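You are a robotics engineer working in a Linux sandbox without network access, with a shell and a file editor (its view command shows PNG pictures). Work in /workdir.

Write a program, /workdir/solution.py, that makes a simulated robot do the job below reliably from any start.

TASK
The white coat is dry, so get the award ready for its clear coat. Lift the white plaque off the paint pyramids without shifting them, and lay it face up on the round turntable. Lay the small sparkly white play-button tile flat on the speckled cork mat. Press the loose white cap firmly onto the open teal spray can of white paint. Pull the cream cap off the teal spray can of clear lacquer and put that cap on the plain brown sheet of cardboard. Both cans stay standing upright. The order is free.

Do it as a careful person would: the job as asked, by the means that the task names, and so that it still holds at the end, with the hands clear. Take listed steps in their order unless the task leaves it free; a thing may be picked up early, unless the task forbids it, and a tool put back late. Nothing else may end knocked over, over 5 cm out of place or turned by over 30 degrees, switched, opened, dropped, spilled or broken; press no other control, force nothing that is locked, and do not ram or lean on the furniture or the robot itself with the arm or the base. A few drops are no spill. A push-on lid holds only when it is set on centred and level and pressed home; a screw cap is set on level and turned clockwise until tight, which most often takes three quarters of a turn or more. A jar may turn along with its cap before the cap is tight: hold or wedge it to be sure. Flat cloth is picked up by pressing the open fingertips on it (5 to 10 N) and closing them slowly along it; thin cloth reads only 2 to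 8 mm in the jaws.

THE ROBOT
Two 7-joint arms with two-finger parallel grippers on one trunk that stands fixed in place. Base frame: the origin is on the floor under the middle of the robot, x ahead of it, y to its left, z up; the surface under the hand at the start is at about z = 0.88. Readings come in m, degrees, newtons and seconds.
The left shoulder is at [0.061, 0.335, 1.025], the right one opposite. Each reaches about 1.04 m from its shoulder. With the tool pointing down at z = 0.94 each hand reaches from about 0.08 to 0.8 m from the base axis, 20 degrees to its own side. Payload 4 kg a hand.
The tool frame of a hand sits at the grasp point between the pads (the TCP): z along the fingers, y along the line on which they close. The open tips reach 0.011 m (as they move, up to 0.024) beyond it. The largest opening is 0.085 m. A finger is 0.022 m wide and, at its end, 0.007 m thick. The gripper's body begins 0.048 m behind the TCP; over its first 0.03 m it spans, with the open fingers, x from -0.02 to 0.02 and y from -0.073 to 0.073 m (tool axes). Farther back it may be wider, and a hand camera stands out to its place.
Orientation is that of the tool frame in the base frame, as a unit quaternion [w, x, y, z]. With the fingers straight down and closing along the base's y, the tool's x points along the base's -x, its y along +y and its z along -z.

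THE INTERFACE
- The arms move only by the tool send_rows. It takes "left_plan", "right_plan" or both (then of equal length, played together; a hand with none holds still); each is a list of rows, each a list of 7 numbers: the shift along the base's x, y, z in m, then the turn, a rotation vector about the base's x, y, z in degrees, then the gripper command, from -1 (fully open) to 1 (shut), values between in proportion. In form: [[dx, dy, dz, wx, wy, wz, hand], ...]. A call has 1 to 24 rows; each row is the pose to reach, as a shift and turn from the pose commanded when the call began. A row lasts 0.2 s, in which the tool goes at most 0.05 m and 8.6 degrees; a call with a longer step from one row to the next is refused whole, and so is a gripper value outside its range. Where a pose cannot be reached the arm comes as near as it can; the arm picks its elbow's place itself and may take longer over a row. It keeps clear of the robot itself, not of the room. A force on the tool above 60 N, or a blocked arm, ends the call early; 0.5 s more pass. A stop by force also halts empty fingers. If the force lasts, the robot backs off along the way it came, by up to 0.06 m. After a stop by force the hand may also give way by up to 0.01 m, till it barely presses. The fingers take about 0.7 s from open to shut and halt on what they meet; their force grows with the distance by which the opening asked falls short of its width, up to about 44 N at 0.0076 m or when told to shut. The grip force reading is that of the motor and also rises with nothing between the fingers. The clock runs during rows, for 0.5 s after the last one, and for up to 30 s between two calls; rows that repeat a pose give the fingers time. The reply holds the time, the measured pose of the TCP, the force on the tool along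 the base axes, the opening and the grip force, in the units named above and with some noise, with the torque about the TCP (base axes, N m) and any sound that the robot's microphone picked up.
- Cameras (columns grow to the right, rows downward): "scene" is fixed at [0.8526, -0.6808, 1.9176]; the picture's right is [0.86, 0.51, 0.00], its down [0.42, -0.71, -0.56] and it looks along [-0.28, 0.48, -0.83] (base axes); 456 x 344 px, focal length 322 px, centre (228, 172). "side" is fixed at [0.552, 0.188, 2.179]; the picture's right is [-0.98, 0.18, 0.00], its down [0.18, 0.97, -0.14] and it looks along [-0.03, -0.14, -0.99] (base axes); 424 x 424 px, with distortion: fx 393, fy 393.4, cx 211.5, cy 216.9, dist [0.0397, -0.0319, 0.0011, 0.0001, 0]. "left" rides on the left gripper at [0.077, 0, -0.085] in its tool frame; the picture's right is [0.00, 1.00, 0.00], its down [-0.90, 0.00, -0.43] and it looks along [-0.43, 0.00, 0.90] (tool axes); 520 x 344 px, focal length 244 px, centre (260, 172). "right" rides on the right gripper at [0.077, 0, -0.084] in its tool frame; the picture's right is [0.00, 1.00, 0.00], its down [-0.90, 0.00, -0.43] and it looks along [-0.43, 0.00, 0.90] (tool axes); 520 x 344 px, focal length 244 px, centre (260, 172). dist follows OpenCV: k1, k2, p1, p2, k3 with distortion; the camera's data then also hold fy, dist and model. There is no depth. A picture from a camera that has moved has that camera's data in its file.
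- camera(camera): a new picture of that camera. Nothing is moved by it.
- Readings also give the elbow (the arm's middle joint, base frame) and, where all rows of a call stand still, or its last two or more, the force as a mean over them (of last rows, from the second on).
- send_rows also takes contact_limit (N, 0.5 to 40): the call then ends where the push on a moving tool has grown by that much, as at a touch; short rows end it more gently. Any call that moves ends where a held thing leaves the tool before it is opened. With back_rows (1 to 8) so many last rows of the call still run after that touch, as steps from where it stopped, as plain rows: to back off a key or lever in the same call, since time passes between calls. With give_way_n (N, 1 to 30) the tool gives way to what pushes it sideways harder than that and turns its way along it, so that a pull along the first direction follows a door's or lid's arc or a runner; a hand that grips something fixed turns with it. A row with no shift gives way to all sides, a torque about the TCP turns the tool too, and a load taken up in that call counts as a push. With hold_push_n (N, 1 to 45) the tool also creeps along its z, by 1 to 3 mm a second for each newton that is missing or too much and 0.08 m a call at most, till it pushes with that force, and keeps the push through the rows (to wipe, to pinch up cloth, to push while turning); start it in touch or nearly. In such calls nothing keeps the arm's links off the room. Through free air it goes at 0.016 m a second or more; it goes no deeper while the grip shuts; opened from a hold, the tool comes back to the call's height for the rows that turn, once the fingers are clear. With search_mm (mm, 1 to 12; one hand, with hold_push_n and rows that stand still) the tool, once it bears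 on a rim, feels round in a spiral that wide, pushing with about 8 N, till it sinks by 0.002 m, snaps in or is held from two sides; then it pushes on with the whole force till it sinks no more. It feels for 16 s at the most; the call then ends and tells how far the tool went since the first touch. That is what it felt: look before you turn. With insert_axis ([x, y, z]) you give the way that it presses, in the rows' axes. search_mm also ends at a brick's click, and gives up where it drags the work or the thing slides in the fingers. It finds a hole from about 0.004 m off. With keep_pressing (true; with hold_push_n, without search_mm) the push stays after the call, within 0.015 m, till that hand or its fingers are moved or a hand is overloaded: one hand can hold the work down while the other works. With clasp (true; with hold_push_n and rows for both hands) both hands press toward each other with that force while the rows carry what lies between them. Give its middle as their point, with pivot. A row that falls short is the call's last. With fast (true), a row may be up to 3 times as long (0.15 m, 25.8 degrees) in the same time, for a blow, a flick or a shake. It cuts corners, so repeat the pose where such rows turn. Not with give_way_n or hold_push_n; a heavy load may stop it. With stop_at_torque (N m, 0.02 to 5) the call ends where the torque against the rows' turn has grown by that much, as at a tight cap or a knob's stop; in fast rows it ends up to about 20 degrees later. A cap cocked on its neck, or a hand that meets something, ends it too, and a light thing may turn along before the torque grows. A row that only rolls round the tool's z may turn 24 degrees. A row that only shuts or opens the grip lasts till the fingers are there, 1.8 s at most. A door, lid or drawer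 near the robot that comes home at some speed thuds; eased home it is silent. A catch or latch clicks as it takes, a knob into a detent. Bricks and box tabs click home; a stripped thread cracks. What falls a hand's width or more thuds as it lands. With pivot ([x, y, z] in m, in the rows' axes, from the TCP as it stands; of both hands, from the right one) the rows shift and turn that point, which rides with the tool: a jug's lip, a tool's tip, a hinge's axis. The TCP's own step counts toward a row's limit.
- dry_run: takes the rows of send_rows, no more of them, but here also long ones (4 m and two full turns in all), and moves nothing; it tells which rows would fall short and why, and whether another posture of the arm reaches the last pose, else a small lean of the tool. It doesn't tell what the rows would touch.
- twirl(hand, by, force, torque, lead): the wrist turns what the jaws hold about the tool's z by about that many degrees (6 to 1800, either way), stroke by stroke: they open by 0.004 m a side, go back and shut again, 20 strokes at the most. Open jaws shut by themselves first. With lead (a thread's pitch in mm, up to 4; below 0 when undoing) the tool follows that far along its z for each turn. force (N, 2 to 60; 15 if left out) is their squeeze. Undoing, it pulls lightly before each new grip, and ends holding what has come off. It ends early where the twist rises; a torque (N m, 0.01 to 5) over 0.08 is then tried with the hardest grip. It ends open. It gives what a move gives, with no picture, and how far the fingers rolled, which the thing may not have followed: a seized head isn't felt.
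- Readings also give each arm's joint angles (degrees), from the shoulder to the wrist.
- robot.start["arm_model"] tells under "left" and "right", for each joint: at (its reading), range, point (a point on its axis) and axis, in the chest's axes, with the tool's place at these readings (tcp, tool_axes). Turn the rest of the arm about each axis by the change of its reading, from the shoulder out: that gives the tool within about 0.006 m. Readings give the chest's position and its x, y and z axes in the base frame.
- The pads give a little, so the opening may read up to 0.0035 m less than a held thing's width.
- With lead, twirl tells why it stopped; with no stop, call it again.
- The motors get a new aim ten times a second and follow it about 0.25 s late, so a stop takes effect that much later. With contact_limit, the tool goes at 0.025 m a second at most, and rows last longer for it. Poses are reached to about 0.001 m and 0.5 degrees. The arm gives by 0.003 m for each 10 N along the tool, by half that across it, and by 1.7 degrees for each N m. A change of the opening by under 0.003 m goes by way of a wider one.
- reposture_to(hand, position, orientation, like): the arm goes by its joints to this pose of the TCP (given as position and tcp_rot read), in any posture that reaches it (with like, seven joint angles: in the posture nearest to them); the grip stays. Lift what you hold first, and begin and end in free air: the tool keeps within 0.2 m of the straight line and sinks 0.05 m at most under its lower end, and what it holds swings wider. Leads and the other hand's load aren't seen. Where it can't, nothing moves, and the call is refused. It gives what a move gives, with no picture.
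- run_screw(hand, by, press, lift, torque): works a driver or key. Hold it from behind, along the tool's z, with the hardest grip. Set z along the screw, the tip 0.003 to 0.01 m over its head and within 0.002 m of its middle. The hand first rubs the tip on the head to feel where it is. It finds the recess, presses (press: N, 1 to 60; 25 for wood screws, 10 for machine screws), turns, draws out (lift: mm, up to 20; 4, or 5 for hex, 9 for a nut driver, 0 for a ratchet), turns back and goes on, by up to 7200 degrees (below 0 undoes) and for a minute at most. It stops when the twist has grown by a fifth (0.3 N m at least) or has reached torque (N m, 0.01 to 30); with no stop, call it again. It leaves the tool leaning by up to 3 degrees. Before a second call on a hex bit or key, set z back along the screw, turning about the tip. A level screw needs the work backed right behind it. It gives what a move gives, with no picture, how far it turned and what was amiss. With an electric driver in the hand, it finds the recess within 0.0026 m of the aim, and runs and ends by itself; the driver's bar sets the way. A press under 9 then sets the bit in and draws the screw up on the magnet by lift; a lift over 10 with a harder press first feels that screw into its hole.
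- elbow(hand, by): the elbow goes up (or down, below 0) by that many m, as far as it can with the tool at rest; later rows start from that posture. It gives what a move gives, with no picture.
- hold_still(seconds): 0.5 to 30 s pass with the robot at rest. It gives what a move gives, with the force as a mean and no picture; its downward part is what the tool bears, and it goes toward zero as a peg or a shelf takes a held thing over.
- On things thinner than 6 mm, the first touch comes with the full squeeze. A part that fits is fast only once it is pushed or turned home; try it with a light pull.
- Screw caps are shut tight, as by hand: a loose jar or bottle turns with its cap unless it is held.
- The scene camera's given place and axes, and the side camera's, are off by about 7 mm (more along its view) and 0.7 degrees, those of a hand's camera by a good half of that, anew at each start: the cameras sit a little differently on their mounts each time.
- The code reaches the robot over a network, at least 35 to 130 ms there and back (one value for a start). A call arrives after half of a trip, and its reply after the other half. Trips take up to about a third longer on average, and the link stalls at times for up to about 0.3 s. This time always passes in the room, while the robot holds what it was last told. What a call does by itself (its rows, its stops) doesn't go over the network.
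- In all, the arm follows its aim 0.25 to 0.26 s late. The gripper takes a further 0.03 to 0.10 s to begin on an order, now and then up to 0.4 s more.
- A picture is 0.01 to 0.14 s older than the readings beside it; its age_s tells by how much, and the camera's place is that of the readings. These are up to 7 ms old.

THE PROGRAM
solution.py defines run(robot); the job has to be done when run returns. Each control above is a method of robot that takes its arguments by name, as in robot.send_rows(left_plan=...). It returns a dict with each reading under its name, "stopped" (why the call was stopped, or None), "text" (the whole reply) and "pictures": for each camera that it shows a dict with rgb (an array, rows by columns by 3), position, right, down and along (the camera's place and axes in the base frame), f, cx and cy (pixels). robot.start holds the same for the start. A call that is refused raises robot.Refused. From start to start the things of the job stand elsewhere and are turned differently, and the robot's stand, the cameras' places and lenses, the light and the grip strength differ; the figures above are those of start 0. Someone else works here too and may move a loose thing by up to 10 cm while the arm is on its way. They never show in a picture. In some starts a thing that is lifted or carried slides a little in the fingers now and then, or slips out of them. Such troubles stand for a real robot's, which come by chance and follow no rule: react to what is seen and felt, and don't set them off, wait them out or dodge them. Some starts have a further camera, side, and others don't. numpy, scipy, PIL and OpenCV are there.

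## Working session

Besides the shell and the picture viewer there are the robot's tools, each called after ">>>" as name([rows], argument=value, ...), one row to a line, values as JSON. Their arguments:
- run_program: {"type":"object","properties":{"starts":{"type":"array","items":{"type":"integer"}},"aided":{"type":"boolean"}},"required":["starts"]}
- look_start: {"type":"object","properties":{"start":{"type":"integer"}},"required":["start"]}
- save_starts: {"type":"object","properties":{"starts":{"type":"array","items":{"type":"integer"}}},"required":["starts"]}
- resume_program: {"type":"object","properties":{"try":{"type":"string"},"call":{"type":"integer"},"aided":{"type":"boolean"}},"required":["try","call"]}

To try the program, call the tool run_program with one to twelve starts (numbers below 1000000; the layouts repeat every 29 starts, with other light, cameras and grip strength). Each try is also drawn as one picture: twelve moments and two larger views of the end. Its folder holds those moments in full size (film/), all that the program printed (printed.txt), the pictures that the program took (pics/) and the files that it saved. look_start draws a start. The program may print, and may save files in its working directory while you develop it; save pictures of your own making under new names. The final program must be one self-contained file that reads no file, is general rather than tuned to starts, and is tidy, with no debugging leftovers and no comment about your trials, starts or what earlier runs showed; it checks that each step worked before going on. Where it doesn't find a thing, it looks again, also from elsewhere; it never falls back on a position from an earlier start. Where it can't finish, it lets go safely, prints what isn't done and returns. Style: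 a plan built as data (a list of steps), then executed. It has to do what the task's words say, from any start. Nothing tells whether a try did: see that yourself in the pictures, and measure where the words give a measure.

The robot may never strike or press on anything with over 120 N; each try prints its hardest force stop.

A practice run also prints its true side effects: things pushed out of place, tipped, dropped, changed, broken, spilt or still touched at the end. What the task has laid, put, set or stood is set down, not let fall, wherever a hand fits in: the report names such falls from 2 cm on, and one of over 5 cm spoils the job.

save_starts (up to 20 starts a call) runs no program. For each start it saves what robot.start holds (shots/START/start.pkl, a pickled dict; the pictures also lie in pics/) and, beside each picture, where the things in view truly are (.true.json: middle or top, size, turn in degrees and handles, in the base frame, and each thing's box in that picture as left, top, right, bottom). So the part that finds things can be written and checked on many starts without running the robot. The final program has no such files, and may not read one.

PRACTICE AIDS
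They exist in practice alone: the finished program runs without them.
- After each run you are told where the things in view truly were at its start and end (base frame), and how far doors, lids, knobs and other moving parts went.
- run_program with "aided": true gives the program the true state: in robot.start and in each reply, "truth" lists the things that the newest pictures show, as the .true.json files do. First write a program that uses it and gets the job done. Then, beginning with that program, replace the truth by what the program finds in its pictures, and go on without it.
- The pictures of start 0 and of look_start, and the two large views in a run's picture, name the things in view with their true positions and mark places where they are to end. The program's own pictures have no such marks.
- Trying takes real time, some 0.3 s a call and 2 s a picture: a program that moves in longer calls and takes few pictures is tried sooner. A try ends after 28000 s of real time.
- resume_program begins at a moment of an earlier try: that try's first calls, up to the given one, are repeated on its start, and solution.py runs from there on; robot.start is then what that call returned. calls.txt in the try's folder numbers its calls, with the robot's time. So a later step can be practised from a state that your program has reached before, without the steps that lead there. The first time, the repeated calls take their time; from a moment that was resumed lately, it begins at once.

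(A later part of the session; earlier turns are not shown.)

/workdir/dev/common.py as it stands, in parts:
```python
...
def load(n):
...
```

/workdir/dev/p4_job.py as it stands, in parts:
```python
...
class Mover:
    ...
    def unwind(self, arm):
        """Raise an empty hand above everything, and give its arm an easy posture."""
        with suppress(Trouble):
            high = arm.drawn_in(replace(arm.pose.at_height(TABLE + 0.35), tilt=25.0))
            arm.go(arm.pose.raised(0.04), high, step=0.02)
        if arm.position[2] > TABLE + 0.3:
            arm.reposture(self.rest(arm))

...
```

>>> run_program(starts=[1021,47,1027,1028,1029,1030,1031,1032,1033,1034,1035,1036])

```text
start 1021: the program ran to its end; ended at 345 s after 216 calls; force stops 0; side effects: none; picture: runs/029_start1021/film.png
truly, at the start (base frame, m): painted plaque middle [0.539, -0.023, 0.936], turned -90.0 degrees; turntable top [0.41, -0.25, 0.909], turned -90.0 degrees; opal play button middle [0.327, 0.074, 0.883], turned 89.0 degrees; cork mat top [0.382, 0.48, 0.885], turned -109.0 degrees; white paint spray can middle [0.509, 0.218, 0.97], turned 86.0 degrees; lacquer spray can middle [0.741, -0.218, 0.97], turned -177.0 degrees; cardboard scrap middle [0.439, -0.612, 0.881], turned -58.0 degrees; white paint nozzle middle [0.509, 0.218, 1.072], slid to -0.0 (shut 0.0, open 0.003); spray can cap middle [0.39, 0.2, 0.905], turned -90.0 degrees; turntable plate middle [0.41, -0.25, 0.902], turned to 0.0 degrees (shut 0.0, open 360.0); paint pyramid middle [0.493, -0.085, 0.903], turned -79.0 degrees; paint pyramid middle [0.476, 0.02, 0.903], turned -91.0 degrees; paint pyramid middle [0.617, -0.084, 0.903], turned -82.0 degrees; used tape loop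 middle [0.571, -0.284, 0.888], turned -95.0 degrees; paint pyramid middle [0.598, 0.03, 0.903], turned -52.0 degrees; spray can cap middle [0.741, -0.218, 1.061], turned -177.0 degrees
truly, at the end (base frame, m): painted plaque middle [0.411, -0.249, 0.918], turned -90.0 degrees; turntable top [0.41, -0.25, 0.909], turned -90.0 degrees; opal play button middle [0.38, 0.482, 0.888], turned 114.0 degrees; cork mat top [0.382, 0.48, 0.885], turned -109.0 degrees; white paint spray can middle [0.509, 0.218, 0.97], turned 86.0 degrees; lacquer spray can middle [0.743, -0.216, 0.97], turned -176.0 degrees; cardboard scrap middle [0.439, -0.612, 0.881], turned -58.0 degrees; spray can cap middle [0.441, -0.613, 0.906], turned -173.0 degrees; cork mat middle [0.382, 0.48, 0.882], turned -107.0 degrees; mixing cup middle [0.575, 0.565, 0.908], turned -90.0 degrees
truly, parts that move: white paint nozzle slides from 0 (shut) to 3 (open) mm: -0 at the start, -0 to -0 on the way, -0 at the end; turntable plate turns from 0 (shut) to 360 (open) degrees: 0 at the start, 0 to 0 on the way, -0 at the end; glue gun switch slides from 0 (shut) to 8 (open) mm: 0 at the start, 0 to 0 on the way, 0 at the end; lacquer nozzle slides from 0 (shut) to 3 (open) mm: -0 at the start, -0 to -0 on the way, -0 at the end
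Trouble: the tile has slipped from the fingers.
Done: press the white cap onto the can of white paint
Done: lay the tile on the cork mat
Done: lay the plaque on the turntable
Done: pull the cream cap off the can of lacquer
Done: put the cream cap on the cardboard
Done: leave the can of lacquer standing in its place

start 47: the program ran to its end; ended at 373 s after 267 calls; force stops 0; side effects: none; picture: runs/029_start47/film.png
truly, at the start (base frame, m): painted plaque middle [0.539, -0.023, 0.936], turned -90.0 degrees; turntable top [0.41, -0.25, 0.909], turned -90.0 degrees; opal play button middle [0.366, 0.109, 0.883], turned -1.0 degrees; cork mat top [0.383, 0.414, 0.885], turned -158.0 degrees; white paint spray can middle [0.546, 0.148, 0.97], turned 67.0 degrees; lacquer spray can middle [0.668, -0.575, 0.97], turned -24.0 degrees; cardboard scrap middle [0.373, -0.569, 0.881], turned 58.0 degrees; white paint nozzle middle [0.546, 0.148, 1.072], slid to -0.0 (shut 0.0, open 0.003); spray can cap middle [0.39, 0.2, 0.905], turned -90.0 degrees; paint pyramid middle [0.476, 0.02, 0.903], turned -91.0 degrees; turntable plate middle [0.41, -0.25, 0.902], turned to 0.0 degrees (shut 0.0, open 360.0); paint pyramid middle [0.493, -0.085, 0.903], turned -79.0 degrees; paint pyramid middle [0.598, 0.03, 0.903], turned -52.0 degrees; cork mat middle [0.383, 0.414, 0.882], turned -156.0 degrees; paint pyramid middle [0.617, -0.084, 0.903], turned -82.0 degrees; used tape loop middle [0.571, -0.284, 0.888], turned -95.0 degrees
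truly, at the end (base frame, m): painted plaque middle [0.41, -0.25, 0.918], turned -90.0 degrees; turntable top [0.41, -0.25, 0.909], turned -90.0 degrees; opal play button middle [0.383, 0.415, 0.888], turned -1.0 degrees; cork mat top [0.383, 0.414, 0.885], turned -158.0 degrees; white paint spray can middle [0.546, 0.146, 0.97], turned 70.0 degrees; lacquer spray can middle [0.667, -0.577, 0.97], turned -25.0 degrees; cardboard scrap middle [0.373, -0.569, 0.881], turned 58.0 degrees; spray can cap middle [0.375, -0.568, 0.906], turned -44.0 degrees; cork mat middle [0.383, 0.414, 0.882], turned -156.0 degrees; lacquer nozzle middle [0.667, -0.577, 1.072], slid to -0.0 (shut 0.0, open 0.003); mixing cup middle [0.575, 0.565, 0.908], turned -90.0 degrees; resin mould middle [0.59, 0.725, 0.888], turned -90.0 degrees
truly, parts that move: white paint nozzle slides from 0 (shut) to 3 (open) mm: -0 at the start, -0 to -0 on the way, -0 at the end; turntable plate turns from 0 (shut) to 360 (open) degrees: 0 at the start, -0.2 to 0 on the way, -0.2 at the end; glue gun switch slides from 0 (shut) to 8 (open) mm: 0 at the start, 0 to 0 on the way, 0 at the end; lacquer nozzle slides from 0 (shut) to 3 (open) mm: -0 at the start, -0 to -0 on the way, -0 at the end
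Done: press the white cap onto the can of white paint
Done: lay the tile on the cork mat
Done: lay the plaque on the turntable
Done: pull the cream cap off the can of lacquer
Done: put the cream cap on the cardboard
Done: leave the can of lacquer standing in its place

start 1027: the program ran to its end; ended at 317 s after 195 calls; force stops 0; side effects: none; picture: runs/029_start1027/film.png
truly, at the start (base frame, m): painted plaque middle [0.589, 0.027, 0.936], turned -90.0 degrees; turntable top [0.46, -0.2, 0.909], turned -90.0 degrees; opal play button middle [0.355, 0.193, 0.883], turned 100.0 degrees; cork mat top [0.44, 0.514, 0.885], turned -107.0 degrees; white paint spray can middle [0.779, 0.141, 0.97], turned -95.0 degrees; lacquer spray can middle [0.687, -0.154, 0.97], turned 66.0 degrees; cardboard scrap middle [0.446, -0.557, 0.881], turned -129.0 degrees; turntable plate middle [0.46, -0.2, 0.902], turned to 0.0 degrees (shut 0.0, open 360.0); paint pyramid middle [0.543, -0.035, 0.903], turned -79.0 degrees; spray can cap middle [0.687, -0.154, 1.061], turned 66.0 degrees; spray can cap middle [0.44, 0.25, 0.905], turned -90.0 degrees; paint pyramid middle [0.526, 0.07, 0.903], turned -91.0 degrees; used tape loop middle [0.621, -0.234, 0.888], turned -95.0 degrees; paint pyramid middle [0.667, -0.034, 0.903], turned -82.0 degrees; paint pyramid middle [0.648, 0.08, 0.903], turned -52.0 degrees
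truly, at the end (base frame, m): painted plaque middle [0.46, -0.202, 0.918], turned -90.0 degrees; turntable top [0.46, -0.2, 0.909], turned -90.0 degrees; opal play button middle [0.438, 0.518, 0.888], turned 115.0 degrees; cork mat top [0.44, 0.514, 0.885], turned -107.0 degrees; white paint spray can middle [0.779, 0.141, 0.97], turned -95.0 degrees; lacquer spray can middle [0.686, -0.156, 0.97], turned 65.0 degrees; cardboard scrap middle [0.446, -0.557, 0.881], turned -129.0 degrees; spray can cap middle [0.445, -0.558, 0.906], turned 64.0 degrees; cork mat middle [0.44, 0.514, 0.882], turned -105.0 degrees; mixing cup middle [0.625, 0.615, 0.908], turned -90.0 degrees
truly, parts that move: turntable plate turns from 0 (shut) to 360 (open) degrees: 0 at the start, 0 to 0.2 on the way, 0.2 at the end; white paint nozzle slides from 0 (shut) to 3 (open) mm: -0 at the start, -0 to -0 on the way, -0 at the end; lacquer nozzle slides from 0 (shut) to 3 (open) mm: -0 at the start, -0 to -0 on the way, -0 at the end
Done: press the white cap onto the can of white paint
Done: lay the tile on the cork mat
Done: lay the plaque on the turntable
Done: pull the cream cap off the can of lacquer
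Done: put the cream cap on the cardboard
Done: leave the can of lacquer standing in its place

start 1028: the program ran to its end; ended at 284 s after 185 calls; force stops 0; side effects: none; picture: runs/029_start1028/film.png
truly, at the start (base frame, m): painted plaque middle [0.539, 0.027, 0.936], turned -90.0 degrees; turntable top [0.41, -0.2, 0.909], turned -90.0 degrees; opal play button middle [0.37, 0.122, 0.883], turned 24.0 degrees; cork mat top [0.47, 0.46, 0.885], turned -92.0 degrees; white paint spray can middle [0.719, 0.221, 0.97], turned 113.0 degrees; lacquer spray can middle [0.67, -0.343, 0.97], turned -157.0 degrees; cardboard scrap middle [0.399, -0.553, 0.881], turned 109.0 degrees; turntable plate middle [0.41, -0.2, 0.902], turned to 0.0 degrees (shut 0.0, open 360.0); paint pyramid middle [0.493, -0.035, 0.903], turned -79.0 degrees; spray can cap middle [0.39, 0.25, 0.905], turned -90.0 degrees; paint pyramid middle [0.476, 0.07, 0.903], turned -91.0 degrees; used tape loop middle [0.571, -0.234, 0.888], turned -95.0 degrees; spray can cap middle [0.67, -0.343, 1.061], turned -157.0 degrees; paint pyramid middle [0.617, -0.034, 0.903], turned -82.0 degrees; white paint nozzle middle [0.719, 0.221, 1.072], slid to -0.0 (shut 0.0, open 0.003); paint pyramid middle [0.598, 0.08, 0.903], turned -52.0 degrees
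truly, at the end (base frame, m): painted plaque middle [0.41, -0.201, 0.918], turned -90.0 degrees; turntable top [0.41, -0.2, 0.909], turned -90.0 degrees; opal play button middle [0.468, 0.46, 0.888], turned 24.0 degrees; cork mat top [0.47, 0.46, 0.885], turned -92.0 degrees; white paint spray can middle [0.719, 0.221, 0.97], turned 113.0 degrees; lacquer spray can middle [0.67, -0.343, 0.97], turned -157.0 degrees; cardboard scrap middle [0.399, -0.553, 0.881], turned 109.0 degrees; spray can cap middle [0.398, -0.549, 0.906], turned -159.0 degrees; cork mat middle [0.47, 0.46, 0.882], turned -90.0 degrees; mixing cup middle [0.575, 0.615, 0.908], turned -90.0 degrees
truly, parts that move: turntable plate turns from 0 (shut) to 360 (open) degrees: 0 at the start, 0 to 0.1 on the way, 0.1 at the end; white paint nozzle slides from 0 (shut) to 3 (open) mm: -0 at the start, -0 to -0 on the way, -0 at the end; lacquer nozzle slides from 0 (shut) to 3 (open) mm: -0 at the start, -0 to -0 on the way, -0 at the end
Done: press the white cap onto the can of white paint
Done: lay the tile on the cork mat
Done: lay the plaque on the turntable
Done: pull the cream cap off the can of lacquer
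Done: put the cream cap on the cardboard
Done: leave the can of lacquer standing in its place

start 1029: the program ran to its end; ended at 292 s after 189 calls; force stops 0; side effects: none; picture: runs/029_start1029/film.png
truly, at the start (base frame, m): painted plaque middle [0.539, -0.023, 0.936], turned -90.0 degrees; turntable top [0.41, -0.25, 0.909], turned -90.0 degrees; opal play button middle [0.328, 0.086, 0.883], turned -163.0 degrees; cork mat top [0.372, 0.585, 0.885], turned -16.0 degrees; white paint spray can middle [0.372, 0.304, 0.97], turned -92.0 degrees; lacquer spray can middle [0.678, -0.18, 0.97], turned 159.0 degrees; cardboard scrap middle [0.551, -0.625, 0.881], turned -48.0 degrees; white paint nozzle middle [0.372, 0.304, 1.072], slid to -0.0 (shut 0.0, open 0.003); paint pyramid middle [0.493, -0.085, 0.903], turned -79.0 degrees; spray can cap middle [0.39, 0.2, 0.905], turned -90.0 degrees; paint pyramid middle [0.476, 0.02, 0.903], turned -91.0 degrees; turntable plate middle [0.41, -0.25, 0.902], turned to 0.0 degrees (shut 0.0, open 360.0); spray can cap middle [0.678, -0.18, 1.061], turned 159.0 degrees; paint pyramid middle [0.617, -0.084, 0.903], turned -82.0 degrees; paint pyramid middle [0.598, 0.03, 0.903], turned -52.0 degrees; used tape loop middle [0.571, -0.284, 0.888], turned -95.0 degrees
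truly, at the end (base frame, m): painted plaque middle [0.41, -0.248, 0.918], turned -90.0 degrees; turntable top [0.41, -0.25, 0.909], turned -90.0 degrees; opal play button middle [0.371, 0.582, 0.888], turned -163.0 degrees; cork mat top [0.372, 0.585, 0.885], turned -16.0 degrees; white paint spray can middle [0.371, 0.302, 0.97], turned -88.0 degrees; lacquer spray can middle [0.678, -0.18, 0.97], turned 159.0 degrees; cardboard scrap middle [0.551, -0.625, 0.881], turned -48.0 degrees; white paint nozzle middle [0.371, 0.302, 1.072], slid to -0.0 (shut 0.0, open 0.003); spray can cap middle [0.371, 0.302, 1.061], turned -111.0 degrees; cork mat middle [0.372, 0.585, 0.882], turned -15.0 degrees; spray can cap middle [0.554, -0.625, 0.906], turned 159.0 degrees; mixing cup middle [0.575, 0.565, 0.908], turned -90.0 degrees
truly, parts that move: white paint nozzle slides from 0 (shut) to 3 (open) mm: -0 at the start, -0 to -0 on the way, -0 at the end; turntable plate turns from 0 (shut) to 360 (open) degrees: 0 at the start, -0.3 to 0 on the way, -0.3 at the end; glue gun switch slides from 0 (shut) to 8 (open) mm: 0 at the start, 0 to 0 on the way, 0 at the end; glue gun trigger slides from 0 (shut) to 10 (open) mm: -0 at the start, -0 to -0 on the way, -0 at the end; lacquer nozzle slides from 0 (shut) to 3 (open) mm: -0 at the start, -0 to -0 on the way, -0 at the end
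Done: press the white cap onto the can of white paint
Done: lay the tile on the cork mat
Done: lay the plaque on the turntable
Done: pull the cream cap off the can of lacquer
Done: put the cream cap on the cardboard
Done: leave the can of lacquer standing in its place

start 1030: the program ran to its end; ended at 284 s after 193 calls; force stops 0; side effects: none; picture: runs/029_start1030/film.png
truly, at the start (base frame, m): painted plaque middle [0.539, -0.073, 0.936], turned -90.0 degrees; turntable top [0.41, -0.3, 0.909], turned -90.0 degrees; opal play button middle [0.328, 0.053, 0.883], turned 79.0 degrees; cork mat top [0.381, 0.367, 0.885], turned -97.0 degrees; white paint spray can middle [0.539, 0.125, 0.97], turned 90.0 degrees; lacquer spray can middle [0.753, -0.317, 0.97], turned -90.0 degrees; cardboard scrap middle [0.43, -0.737, 0.881], turned -45.0 degrees; white paint nozzle middle [0.539, 0.125, 1.072], slid to -0.0 (shut 0.0, open 0.003); spray can cap middle [0.39, 0.15, 0.905], turned -90.0 degrees; turntable plate middle [0.41, -0.3, 0.902], turned to 0.0 degrees (shut 0.0, open 360.0); paint pyramid middle [0.476, -0.03, 0.903], turned -91.0 degrees; paint pyramid middle [0.493, -0.135, 0.903], turned -79.0 degrees; cork mat middle [0.381, 0.367, 0.882], turned -96.0 degrees; paint pyramid middle [0.598, -0.02, 0.903], turned -52.0 degrees; paint pyramid middle [0.617, -0.134, 0.903], turned -82.0 degrees; used tape loop middle [0.571, -0.334, 0.888], turned -95.0 degrees
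truly, at the end (base frame, m): painted plaque middle [0.41, -0.3, 0.918], turned -90.0 degrees; turntable top [0.41, -0.3, 0.909], turned -90.0 degrees; opal play button middle [0.382, 0.368, 0.888], turned 95.0 degrees; cork mat top [0.381, 0.367, 0.885], turned -97.0 degrees; white paint spray can middle [0.538, 0.125, 0.97], turned 90.0 degrees; lacquer spray can middle [0.752, -0.318, 0.97], turned -90.0 degrees; cardboard scrap middle [0.43, -0.737, 0.881], turned -45.0 degrees; spray can cap middle [0.432, -0.739, 0.906], turned -94.0 degrees; cork mat middle [0.381, 0.367, 0.882], turned -96.0 degrees; mixing cup middle [0.575, 0.515, 0.908], turned -90.0 degrees; resin mould middle [0.59, 0.675, 0.888], turned -90.0 degrees; turntable plate middle [0.41, -0.3, 0.902], turned to 0.1 degrees (shut 0.0, open 360.0)
truly, parts that move: white paint nozzle slides from 0 (shut) to 3 (open) mm: -0 at the start, -0 to -0 on the way, -0 at the end; turntable plate turns from 0 (shut) to 360 (open) degrees: 0 at the start, 0 to 0.1 on the way, 0.1 at the end; glue gun switch slides from 0 (shut) to 8 (open) mm: 0 at the start, 0 to 0 on the way, 0 at the end; lacquer nozzle slides from 0 (shut) to 3 (open) mm: -0 at the start, -0 to -0 on the way, -0 at the end
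Done: press the white cap onto the can of white paint
Done: lay the tile on the cork mat
Done: lay the plaque on the turntable
Done: pull the cream cap off the can of lacquer
Done: put the cream cap on the cardboard
Done: leave the can of lacquer standing in its place

start 1031: the program ran to its end; ended at 301 s after 191 calls; force stops 0; side effects: none; picture: runs/029_start1031/film.png
truly, at the start (base frame, m): painted plaque middle [0.589, -0.023, 0.936], turned -90.0 degrees; turntable top [0.46, -0.25, 0.909], turned -90.0 degrees; opal play button middle [0.408, 0.078, 0.883], turned -96.0 degrees; cork mat top [0.453, 0.555, 0.885], turned 85.0 degrees; white paint spray can middle [0.744, 0.366, 0.97], turned -103.0 degrees; lacquer spray can middle [0.771, -0.252, 0.97], turned -85.0 degrees; cardboard scrap middle [0.42, -0.554, 0.881], turned 1.0 degrees; spray can cap middle [0.44, 0.2, 0.905], turned -90.0 degrees; paint pyramid middle [0.543, -0.085, 0.903], turned -79.0 degrees; turntable plate middle [0.46, -0.25, 0.902], turned to 0.0 degrees (shut 0.0, open 360.0); paint pyramid middle [0.526, 0.02, 0.903], turned -91.0 degrees; paint pyramid middle [0.667, -0.084, 0.903], turned -82.0 degrees; paint pyramid middle [0.648, 0.03, 0.903], turned -52.0 degrees; used tape loop middle [0.621, -0.283, 0.888], turned -95.0 degrees
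truly, at the end (base frame, m): painted plaque middle [0.46, -0.249, 0.918], turned -90.0 degrees; turntable top [0.46, -0.25, 0.909], turned -90.0 degrees; opal play button middle [0.452, 0.557, 0.888], turned -61.0 degrees; cork mat top [0.453, 0.555, 0.885], turned 85.0 degrees; white paint spray can middle [0.744, 0.366, 0.97], turned -103.0 degrees; lacquer spray can middle [0.771, -0.251, 0.97], turned -84.0 degrees; cardboard scrap middle [0.42, -0.554, 0.881], turned 1.0 degrees; spray can cap middle [0.421, -0.554, 0.906], turned -92.0 degrees; cork mat middle [0.453, 0.555, 0.882], turned 86.0 degrees; mixing cup middle [0.625, 0.565, 0.908], turned -90.0 degrees
truly, parts that move: turntable plate turns from 0 (shut) to 360 (open) degrees: 0 at the start, 0 to 0.2 on the way, 0.2 at the end; white paint nozzle slides from 0 (shut) to 3 (open) mm: -0 at the start, -0 to -0 on the way, -0 at the end; glue gun switch slides from 0 (shut) to 8 (open) mm: 0 at the start, 0 to 0 on the way, 0 at the end; glue gun trigger slides from 0 (shut) to 10 (open) mm: -0 at the start, -0 to -0 on the way, -0 at the end; lacquer nozzle slides from 0 (shut) to 3 (open) mm: -0 at the start, -0 to -0 on the way, -0 at the end
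Done: press the white cap onto the can of white paint
Done: lay the tile on the cork mat
Done: lay the plaque on the turntable
Done: pull the cream cap off the can of lacquer
Done: put the cream cap on the cardboard
Done: leave the can of lacquer standing in its place

start 1032: the program ran to its end; ended at 372 s after 229 calls; force stops 0; side effects: none; picture: runs/029_start1032/film.png
truly, at the start (base frame, m): painted plaque middle [0.439, 0.077, 0.936], turned -90.0 degrees; turntable top [0.31, -0.15, 0.909], turned -90.0 degrees; opal play button middle [0.261, 0.181, 0.883], turned 0.0 degrees; cork mat top [0.287, 0.541, 0.885], turned 92.0 degrees; white paint spray can middle [0.534, 0.272, 0.97], turned 50.0 degrees; lacquer spray can middle [0.466, -0.506, 0.97], turned -130.0 degrees; cardboard scrap middle [0.297, -0.548, 0.881], turned -8.0 degrees; white paint nozzle middle [0.534, 0.272, 1.072], slid to -0.0 (shut 0.0, open 0.003); turntable plate middle [0.31, -0.15, 0.902], turned to 0.0 degrees (shut 0.0, open 360.0); paint pyramid middle [0.376, 0.12, 0.903], turned -91.0 degrees; spray can cap middle [0.29, 0.3, 0.905], turned -90.0 degrees; paint pyramid middle [0.393, 0.015, 0.903], turned -79.0 degrees; used tape loop middle [0.471, -0.184, 0.888], turned -95.0 degrees; paint pyramid middle [0.498, 0.13, 0.903], turned -52.0 degrees; paint pyramid middle [0.517, 0.016, 0.903], turned -82.0 degrees; spray can cap middle [0.466, -0.506, 1.061], turned -130.0 degrees
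truly, at the end (base frame, m): painted plaque middle [0.311, -0.15, 0.918], turned -90.0 degrees; turntable top [0.31, -0.15, 0.909], turned -90.0 degrees; opal play button middle [0.286, 0.542, 0.888], turned 0.0 degrees; cork mat top [0.287, 0.541, 0.885], turned 92.0 degrees; white paint spray can middle [0.534, 0.272, 0.97], turned 50.0 degrees; lacquer spray can middle [0.466, -0.506, 0.97], turned -129.0 degrees; cardboard scrap middle [0.297, -0.548, 0.881], turned -8.0 degrees; lacquer nozzle middle [0.466, -0.506, 1.072], slid to -0.0 (shut 0.0, open 0.003); spray can cap middle [0.3, -0.546, 0.906], turned 175.0 degrees; cork mat middle [0.287, 0.541, 0.882], turned 94.0 degrees; mixing cup middle [0.475, 0.665, 0.908], turned -90.0 degrees; spray can cap middle [0.235, -0.95, 1.061], turned -75.0 degrees; spray can cap middle [0.534, 0.272, 1.061], turned -83.0 degrees; grey primer spray can middle [0.235, -0.95, 0.97], turned -75.0 degrees; resin mould middle [0.49, 0.825, 0.888], turned -90.0 degrees; hot glue gun middle [0.625, 0.715, 0.949], turned 180.0 degrees
truly, parts that move: white paint nozzle slides from 0 (shut) to 3 (open) mm: -0 at the start, -0 to -0 on the way, -0 at the end; turntable plate turns from 0 (shut) to 360 (open) degrees: 0 at the start, 0 to 0 on the way, 0 at the end; glue gun switch slides from 0 (shut) to 8 (open) mm: 0 at the start, 0 to 0 on the way, 0 at the end; glue gun trigger slides from 0 (shut) to 10 (open) mm: -0 at the start, -0 to -0 on the way, -0 at the end; lacquer nozzle slides from 0 (shut) to 3 (open) mm: -0 at the start, -0 to -0 on the way, -0 at the end
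Trouble: the white cap has slipped from the fingers.
Done: press the white cap onto the can of white paint
Done: lay the tile on the cork mat
Done: lay the plaque on the turntable
Done: pull the cream cap off the can of lacquer
Done: put the cream cap on the cardboard
Done: leave the can of lacquer standing in its place

start 1033: the program ran to its end; ended at 363 s after 268 calls; force stops 0; side effects: none; picture: runs/029_start1033/film.png
truly, at the start (base frame, m): painted plaque middle [0.539, -0.023, 0.936], turned -90.0 degrees; turntable top [0.41, -0.25, 0.909], turned -90.0 degrees; opal play button middle [0.366, 0.109, 0.883], turned -1.0 degrees; cork mat top [0.383, 0.414, 0.885], turned -158.0 degrees; white paint spray can middle [0.546, 0.148, 0.97], turned 67.0 degrees; lacquer spray can middle [0.668, -0.575, 0.97], turned -24.0 degrees; cardboard scrap middle [0.373, -0.569, 0.881], turned 58.0 degrees; white paint nozzle middle [0.546, 0.148, 1.072], slid to -0.0 (shut 0.0, open 0.003); spray can cap middle [0.39, 0.2, 0.905], turned -90.0 degrees; turntable plate middle [0.41, -0.25, 0.902], turned to 0.0 degrees (shut 0.0, open 360.0); paint pyramid middle [0.476, 0.02, 0.903], turned -91.0 degrees; paint pyramid middle [0.493, -0.085, 0.903], turned -79.0 degrees; paint pyramid middle [0.598, 0.03, 0.903], turned -52.0 degrees; used tape loop middle [0.571, -0.284, 0.888], turned -95.0 degrees; paint pyramid middle [0.617, -0.084, 0.903], turned -82.0 degrees; cork mat middle [0.383, 0.414, 0.882], turned -156.0 degrees
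truly, at the end (base frame, m): painted plaque middle [0.41, -0.251, 0.918], turned -90.0 degrees; turntable top [0.41, -0.25, 0.909], turned -90.0 degrees; opal play button middle [0.382, 0.415, 0.888], turned -1.0 degrees; cork mat top [0.383, 0.414, 0.885], turned -158.0 degrees; white paint spray can middle [0.546, 0.148, 0.97], turned 68.0 degrees; lacquer spray can middle [0.669, -0.576, 0.97], turned -26.0 degrees; cardboard scrap middle [0.373, -0.569, 0.881], turned 58.0 degrees; spray can cap middle [0.374, -0.567, 0.906], turned -44.0 degrees; cork mat middle [0.383, 0.414, 0.882], turned -156.0 degrees; mixing cup middle [0.575, 0.565, 0.908], turned -90.0 degrees
truly, parts that move: white paint nozzle slides from 0 (shut) to 3 (open) mm: -0 at the start, -0 to -0 on the way, -0 at the end; turntable plate turns from 0 (shut) to 360 (open) degrees: 0 at the start, 0 to 0.2 on the way, 0.2 at the end; glue gun switch slides from 0 (shut) to 8 (open) mm: 0 at the start, 0 to 0 on the way, 0 at the end; lacquer nozzle slides from 0 (shut) to 3 (open) mm: -0 at the start, -0 to -0 on the way, -0 at the end
Done: press the white cap onto the can of white paint
Done: lay the tile on the cork mat
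Done: lay the plaque on the turntable
Done: pull the cream cap off the can of lacquer
Done: put the cream cap on the cardboard
Done: leave the can of lacquer standing in its place

start 1034: the program ran to its end; ended at 380 s after 267 calls; force stops 0; side effects: none; picture: runs/029_start1034/film.png
truly, at the start (base frame, m): painted plaque middle [0.539, -0.023, 0.936], turned -90.0 degrees; turntable top [0.41, -0.25, 0.909], turned -90.0 degrees; opal play button middle [0.34, 0.091, 0.883], turned 51.0 degrees; cork mat top [0.396, 0.403, 0.885], turned 94.0 degrees; white paint spray can middle [0.68, 0.203, 0.97], turned -172.0 degrees; lacquer spray can middle [0.604, -0.55, 0.97], turned -127.0 degrees; cardboard scrap middle [0.395, -0.631, 0.881], turned 166.0 degrees; spray can cap middle [0.39, 0.2, 0.905], turned -90.0 degrees; paint pyramid middle [0.476, 0.02, 0.903], turned -91.0 degrees; turntable plate middle [0.41, -0.25, 0.902], turned to 0.0 degrees (shut 0.0, open 360.0); white paint nozzle middle [0.68, 0.203, 1.072], slid to -0.0 (shut 0.0, open 0.003); paint pyramid middle [0.493, -0.085, 0.903], turned -79.0 degrees; paint pyramid middle [0.598, 0.03, 0.903], turned -52.0 degrees; cork mat middle [0.396, 0.403, 0.882], turned 95.0 degrees; used tape loop middle [0.571, -0.284, 0.888], turned -95.0 degrees; paint pyramid middle [0.617, -0.084, 0.903], turned -82.0 degrees
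truly, at the end (base frame, m): painted plaque middle [0.41, -0.25, 0.918], turned -90.0 degrees; turntable top [0.41, -0.25, 0.909], turned -90.0 degrees; opal play button middle [0.396, 0.403, 0.888], turned 101.0 degrees; cork mat top [0.396, 0.403, 0.885], turned 94.0 degrees; white paint spray can middle [0.679, 0.203, 0.97], turned -172.0 degrees; lacquer spray can middle [0.605, -0.55, 0.97], turned -125.0 degrees; cardboard scrap middle [0.395, -0.631, 0.881], turned 166.0 degrees; spray can cap middle [0.393, -0.632, 0.906], turned -119.0 degrees; cork mat middle [0.396, 0.403, 0.882], turned 95.0 degrees; mixing cup middle [0.575, 0.565, 0.908], turned -90.0 degrees
truly, parts that move: turntable plate turns from 0 (shut) to 360 (open) degrees: 0 at the start, -0.1 to 0 on the way, -0.1 at the end; white paint nozzle slides from 0 (shut) to 3 (open) mm: -0 at the start, -0 to -0 on the way, -0 at the end; glue gun switch slides from 0 (shut) to 8 (open) mm: 0 at the start, 0 to 0 on the way, 0 at the end; lacquer nozzle slides from 0 (shut) to 3 (open) mm: -0 at the start, -0 to -0 on the way, -0 at the end
Done: press the white cap onto the can of white paint
Done: lay the tile on the cork mat
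Done: lay the plaque on the turntable
Done: pull the cream cap off the can of lacquer
Done: put the cream cap on the cardboard
Done: leave the can of lacquer standing in its place

start 1035: the program ran to its end; ended at 282 s after 186 calls; force stops 0; side effects: none; picture: runs/029_start1035/film.png
truly, at the start (base frame, m): painted plaque middle [0.589, -0.023, 0.936], turned -90.0 degrees; turntable top [0.46, -0.25, 0.909], turned -90.0 degrees; opal play button middle [0.424, 0.088, 0.883], turned 107.0 degrees; cork mat top [0.428, 0.43, 0.885], turned 87.0 degrees; white paint spray can middle [0.623, 0.183, 0.97], turned -176.0 degrees; lacquer spray can middle [0.735, -0.352, 0.97], turned -173.0 degrees; cardboard scrap middle [0.485, -0.519, 0.881], turned 57.0 degrees; spray can cap middle [0.44, 0.2, 0.905], turned -90.0 degrees; white paint nozzle middle [0.623, 0.183, 1.072], slid to -0.0 (shut 0.0, open 0.003); turntable plate middle [0.46, -0.25, 0.902], turned to 0.0 degrees (shut 0.0, open 360.0); paint pyramid middle [0.543, -0.085, 0.903], turned -79.0 degrees; paint pyramid middle [0.526, 0.02, 0.903], turned -91.0 degrees; cork mat middle [0.428, 0.43, 0.882], turned 89.0 degrees; paint pyramid middle [0.667, -0.084, 0.903], turned -82.0 degrees; used tape loop middle [0.621, -0.284, 0.888], turned -95.0 degrees; paint pyramid middle [0.648, 0.03, 0.903], turned -52.0 degrees
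truly, at the end (base frame, m): painted plaque middle [0.459, -0.25, 0.918], turned -90.0 degrees; turntable top [0.46, -0.25, 0.909], turned -90.0 degrees; opal play button middle [0.428, 0.431, 0.888], turned 107.0 degrees; cork mat top [0.428, 0.43, 0.885], turned 87.0 degrees; white paint spray can middle [0.623, 0.183, 0.97], turned -176.0 degrees; lacquer spray can middle [0.734, -0.353, 0.97], turned -174.0 degrees; cardboard scrap middle [0.485, -0.519, 0.881], turned 57.0 degrees; spray can cap middle [0.485, -0.518, 0.906], turned -166.0 degrees; cork mat middle [0.428, 0.43, 0.882], turned 89.0 degrees; mixing cup middle [0.625, 0.565, 0.908], turned -90.0 degrees
truly, parts that move: white paint nozzle slides from 0 (shut) to 3 (open) mm: -0 at the start, -0 to -0 on the way, -0 at the end; turntable plate turns from 0 (shut) to 360 (open) degrees: 0 at the start, 0 to 0.2 on the way, 0.2 at the end; lacquer nozzle slides from 0 (shut) to 3 (open) mm: -0 at the start, -0 to -0 on the way, -0 at the end
Done: press the white cap onto the can of white paint
Done: lay the tile on the cork mat
Done: lay the plaque on the turntable
Done: pull the cream cap off the can of lacquer
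Done: put the cream cap on the cardboard
Done: leave the can of lacquer standing in its place

start 1036: the program ran to its end; ended at 318 s after 216 calls; force stops 0; side effects: none; picture: runs/029_start1036/film.png
truly, at the start (base frame, m): painted plaque middle [0.539, -0.073, 0.936], turned -90.0 degrees; turntable top [0.41, -0.3, 0.909], turned -90.0 degrees; opal play button middle [0.361, 0.037, 0.883], turned 99.0 degrees; cork mat top [0.378, 0.441, 0.885], turned 111.0 degrees; white paint spray can middle [0.562, 0.124, 0.97], turned 90.0 degrees; lacquer spray can middle [0.63, -0.428, 0.97], turned 14.0 degrees; cardboard scrap middle [0.65, -0.643, 0.881], turned 23.0 degrees; white paint nozzle middle [0.562, 0.124, 1.072], slid to -0.0 (shut 0.0, open 0.003); turntable plate middle [0.41, -0.3, 0.902], turned to 0.0 degrees (shut 0.0, open 360.0); spray can cap middle [0.39, 0.15, 0.905], turned -90.0 degrees; paint pyramid middle [0.493, -0.135, 0.903], turned -79.0 degrees; spray can cap middle [0.63, -0.428, 1.061], turned 14.0 degrees; paint pyramid middle [0.476, -0.03, 0.903], turned -91.0 degrees; used tape loop middle [0.571, -0.333, 0.888], turned -95.0 degrees; paint pyramid middle [0.617, -0.134, 0.903], turned -82.0 degrees; paint pyramid middle [0.598, -0.02, 0.903], turned -52.0 degrees
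truly, at the end (base frame, m): painted plaque middle [0.409, -0.3, 0.918], turned -90.0 degrees; turntable top [0.41, -0.3, 0.909], turned -90.0 degrees; opal play button middle [0.378, 0.439, 0.888], turned 107.0 degrees; cork mat top [0.378, 0.441, 0.885], turned 111.0 degrees; white paint spray can middle [0.562, 0.124, 0.97], turned 90.0 degrees; lacquer spray can middle [0.63, -0.428, 0.97], turned 14.0 degrees; cardboard scrap middle [0.65, -0.643, 0.881], turned 23.0 degrees; cork mat middle [0.378, 0.441, 0.882], turned 112.0 degrees; mixing cup middle [0.575, 0.515, 0.908], turned -90.0 degrees; turntable plate middle [0.41, -0.3, 0.902], turned to 0.1 degrees (shut 0.0, open 360.0); resin mould middle [0.59, 0.675, 0.888], turned -90.0 degrees
truly, parts that move: white paint nozzle slides from 0 (shut) to 3 (open) mm: -0 at the start, -0 to -0 on the way, -0 at the end; turntable plate turns from 0 (shut) to 360 (open) degrees: 0 at the start, 0 to 0.1 on the way, 0.1 at the end; glue gun switch slides from 0 (shut) to 8 (open) mm: 0 at the start, 0 to 0 on the way, 0 at the end; lacquer nozzle slides from 0 (shut) to 3 (open) mm: -0 at the start, -0 to -0 on the way, -0 at the end
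Trouble: the tile has slipped from the fingers.
Done: press the white cap onto the can of white paint
Done: lay the tile on the cork mat
Done: lay the plaque on the turntable
Done: pull the cream cap off the can of lacquer
Done: put the cream cap on the cardboard
Done: leave the can of lacquer standing in its place
```

```bash
cd /workdir/dev; cat > endcheck.py <<'E'
# for each run: the last hand-camera picture that shows the white can's top, the tile, the cream cap; with the seated cap's rings drawn
import sys,json,glob,cv2,numpy as np
def last_view(run,cam,P,want):
    best=None
    for f in sorted(glob.glob(f'/workdir/runs/{run}/pics/*_{cam}.png'))[-7:]:
        j=json.load(open(f[:-4]+'.json')); d=np.array(P)-j['position']; z=d@j['along']
        if z<0.05: continue
        px=np.array([j['cx']+j['f']*(d@j['right'])/z,j['cy']+j['f']*(d@j['down'])/z])
        if 60<px[0]<460 and 50<px[1]<250: best=(f,j,px,z)
    if not best: return np.zeros((want,want,3),np.uint8)
    f,j,px,z=best; im=cv2.imread(f); r=int(j['f']*0.11/z)
    im=cv2.copyMakeBorder(im,300,300,300,300,cv2.BORDER_CONSTANT); x,y=(px+300).astype(int)
    return cv2.resize(im[y-r:y+r,x-r:x+r],(want,want))
rows=[]
for run,can,mat,card,tt in eval(sys.argv[1]):
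    end=cv2.imread(sorted(glob.glob(f'/workdir/runs/{run}/film/*.png'))[-1]); end=cv2.resize(end,(int(end.shape[1]*190/end.shape[0]),190))
    end=cv2.copyMakeBorder(end,0,0,0,max(0,270-end.shape[1]),cv2.BORDER_CONSTANT)[:,:270].copy()
    cv2.putText(end,run[9:],(3,16),0,0.6,(0,255,255),2)
    rows.append(np.hstack([end,last_view(run,'left',(*can,1.04),190),last_view(run,'left',(*mat,0.885),190),last_view(run,'right',(*card,0.9),190)]))
h=(len(rows)+1)//2; rows+=[rows[0]*0]*(2*h-len(rows))
cv2.imwrite('m.png',np.hstack([np.vstack(rows[:h]),np.vstack(rows[h:])]))
E
python3 endcheck.py "[('029_start1027',(.779,.141),(.44,.514),(.446,-.557),0),('029_start1028',(.719,.221),(.47,.46),(.399,-.553),0),('029_start1029',(.372,.304),(.372,.585),(.551,-.625),0),('029_start1030',(.539,.125),(.381,.367),(.43,-.737),0),('029_start1031',(.744,.366),(.453,.555),(.42,-.554),0),('029_start1032',(.534,.272),(.287,.541),(.297,-.548),0),('029_start1033',(.546,.148),(.383,.414),(.373,-.569),0),('029_start1034',(.68,.203),(.396,.403),(.395,-.631),0),('029_start1035',(.623,.183),(.428,.43),(.485,-.519),0),('029_start1036',(.562,.124),(.378,.441),(.65,-.643),0)]"
```

```text
(no output)
```

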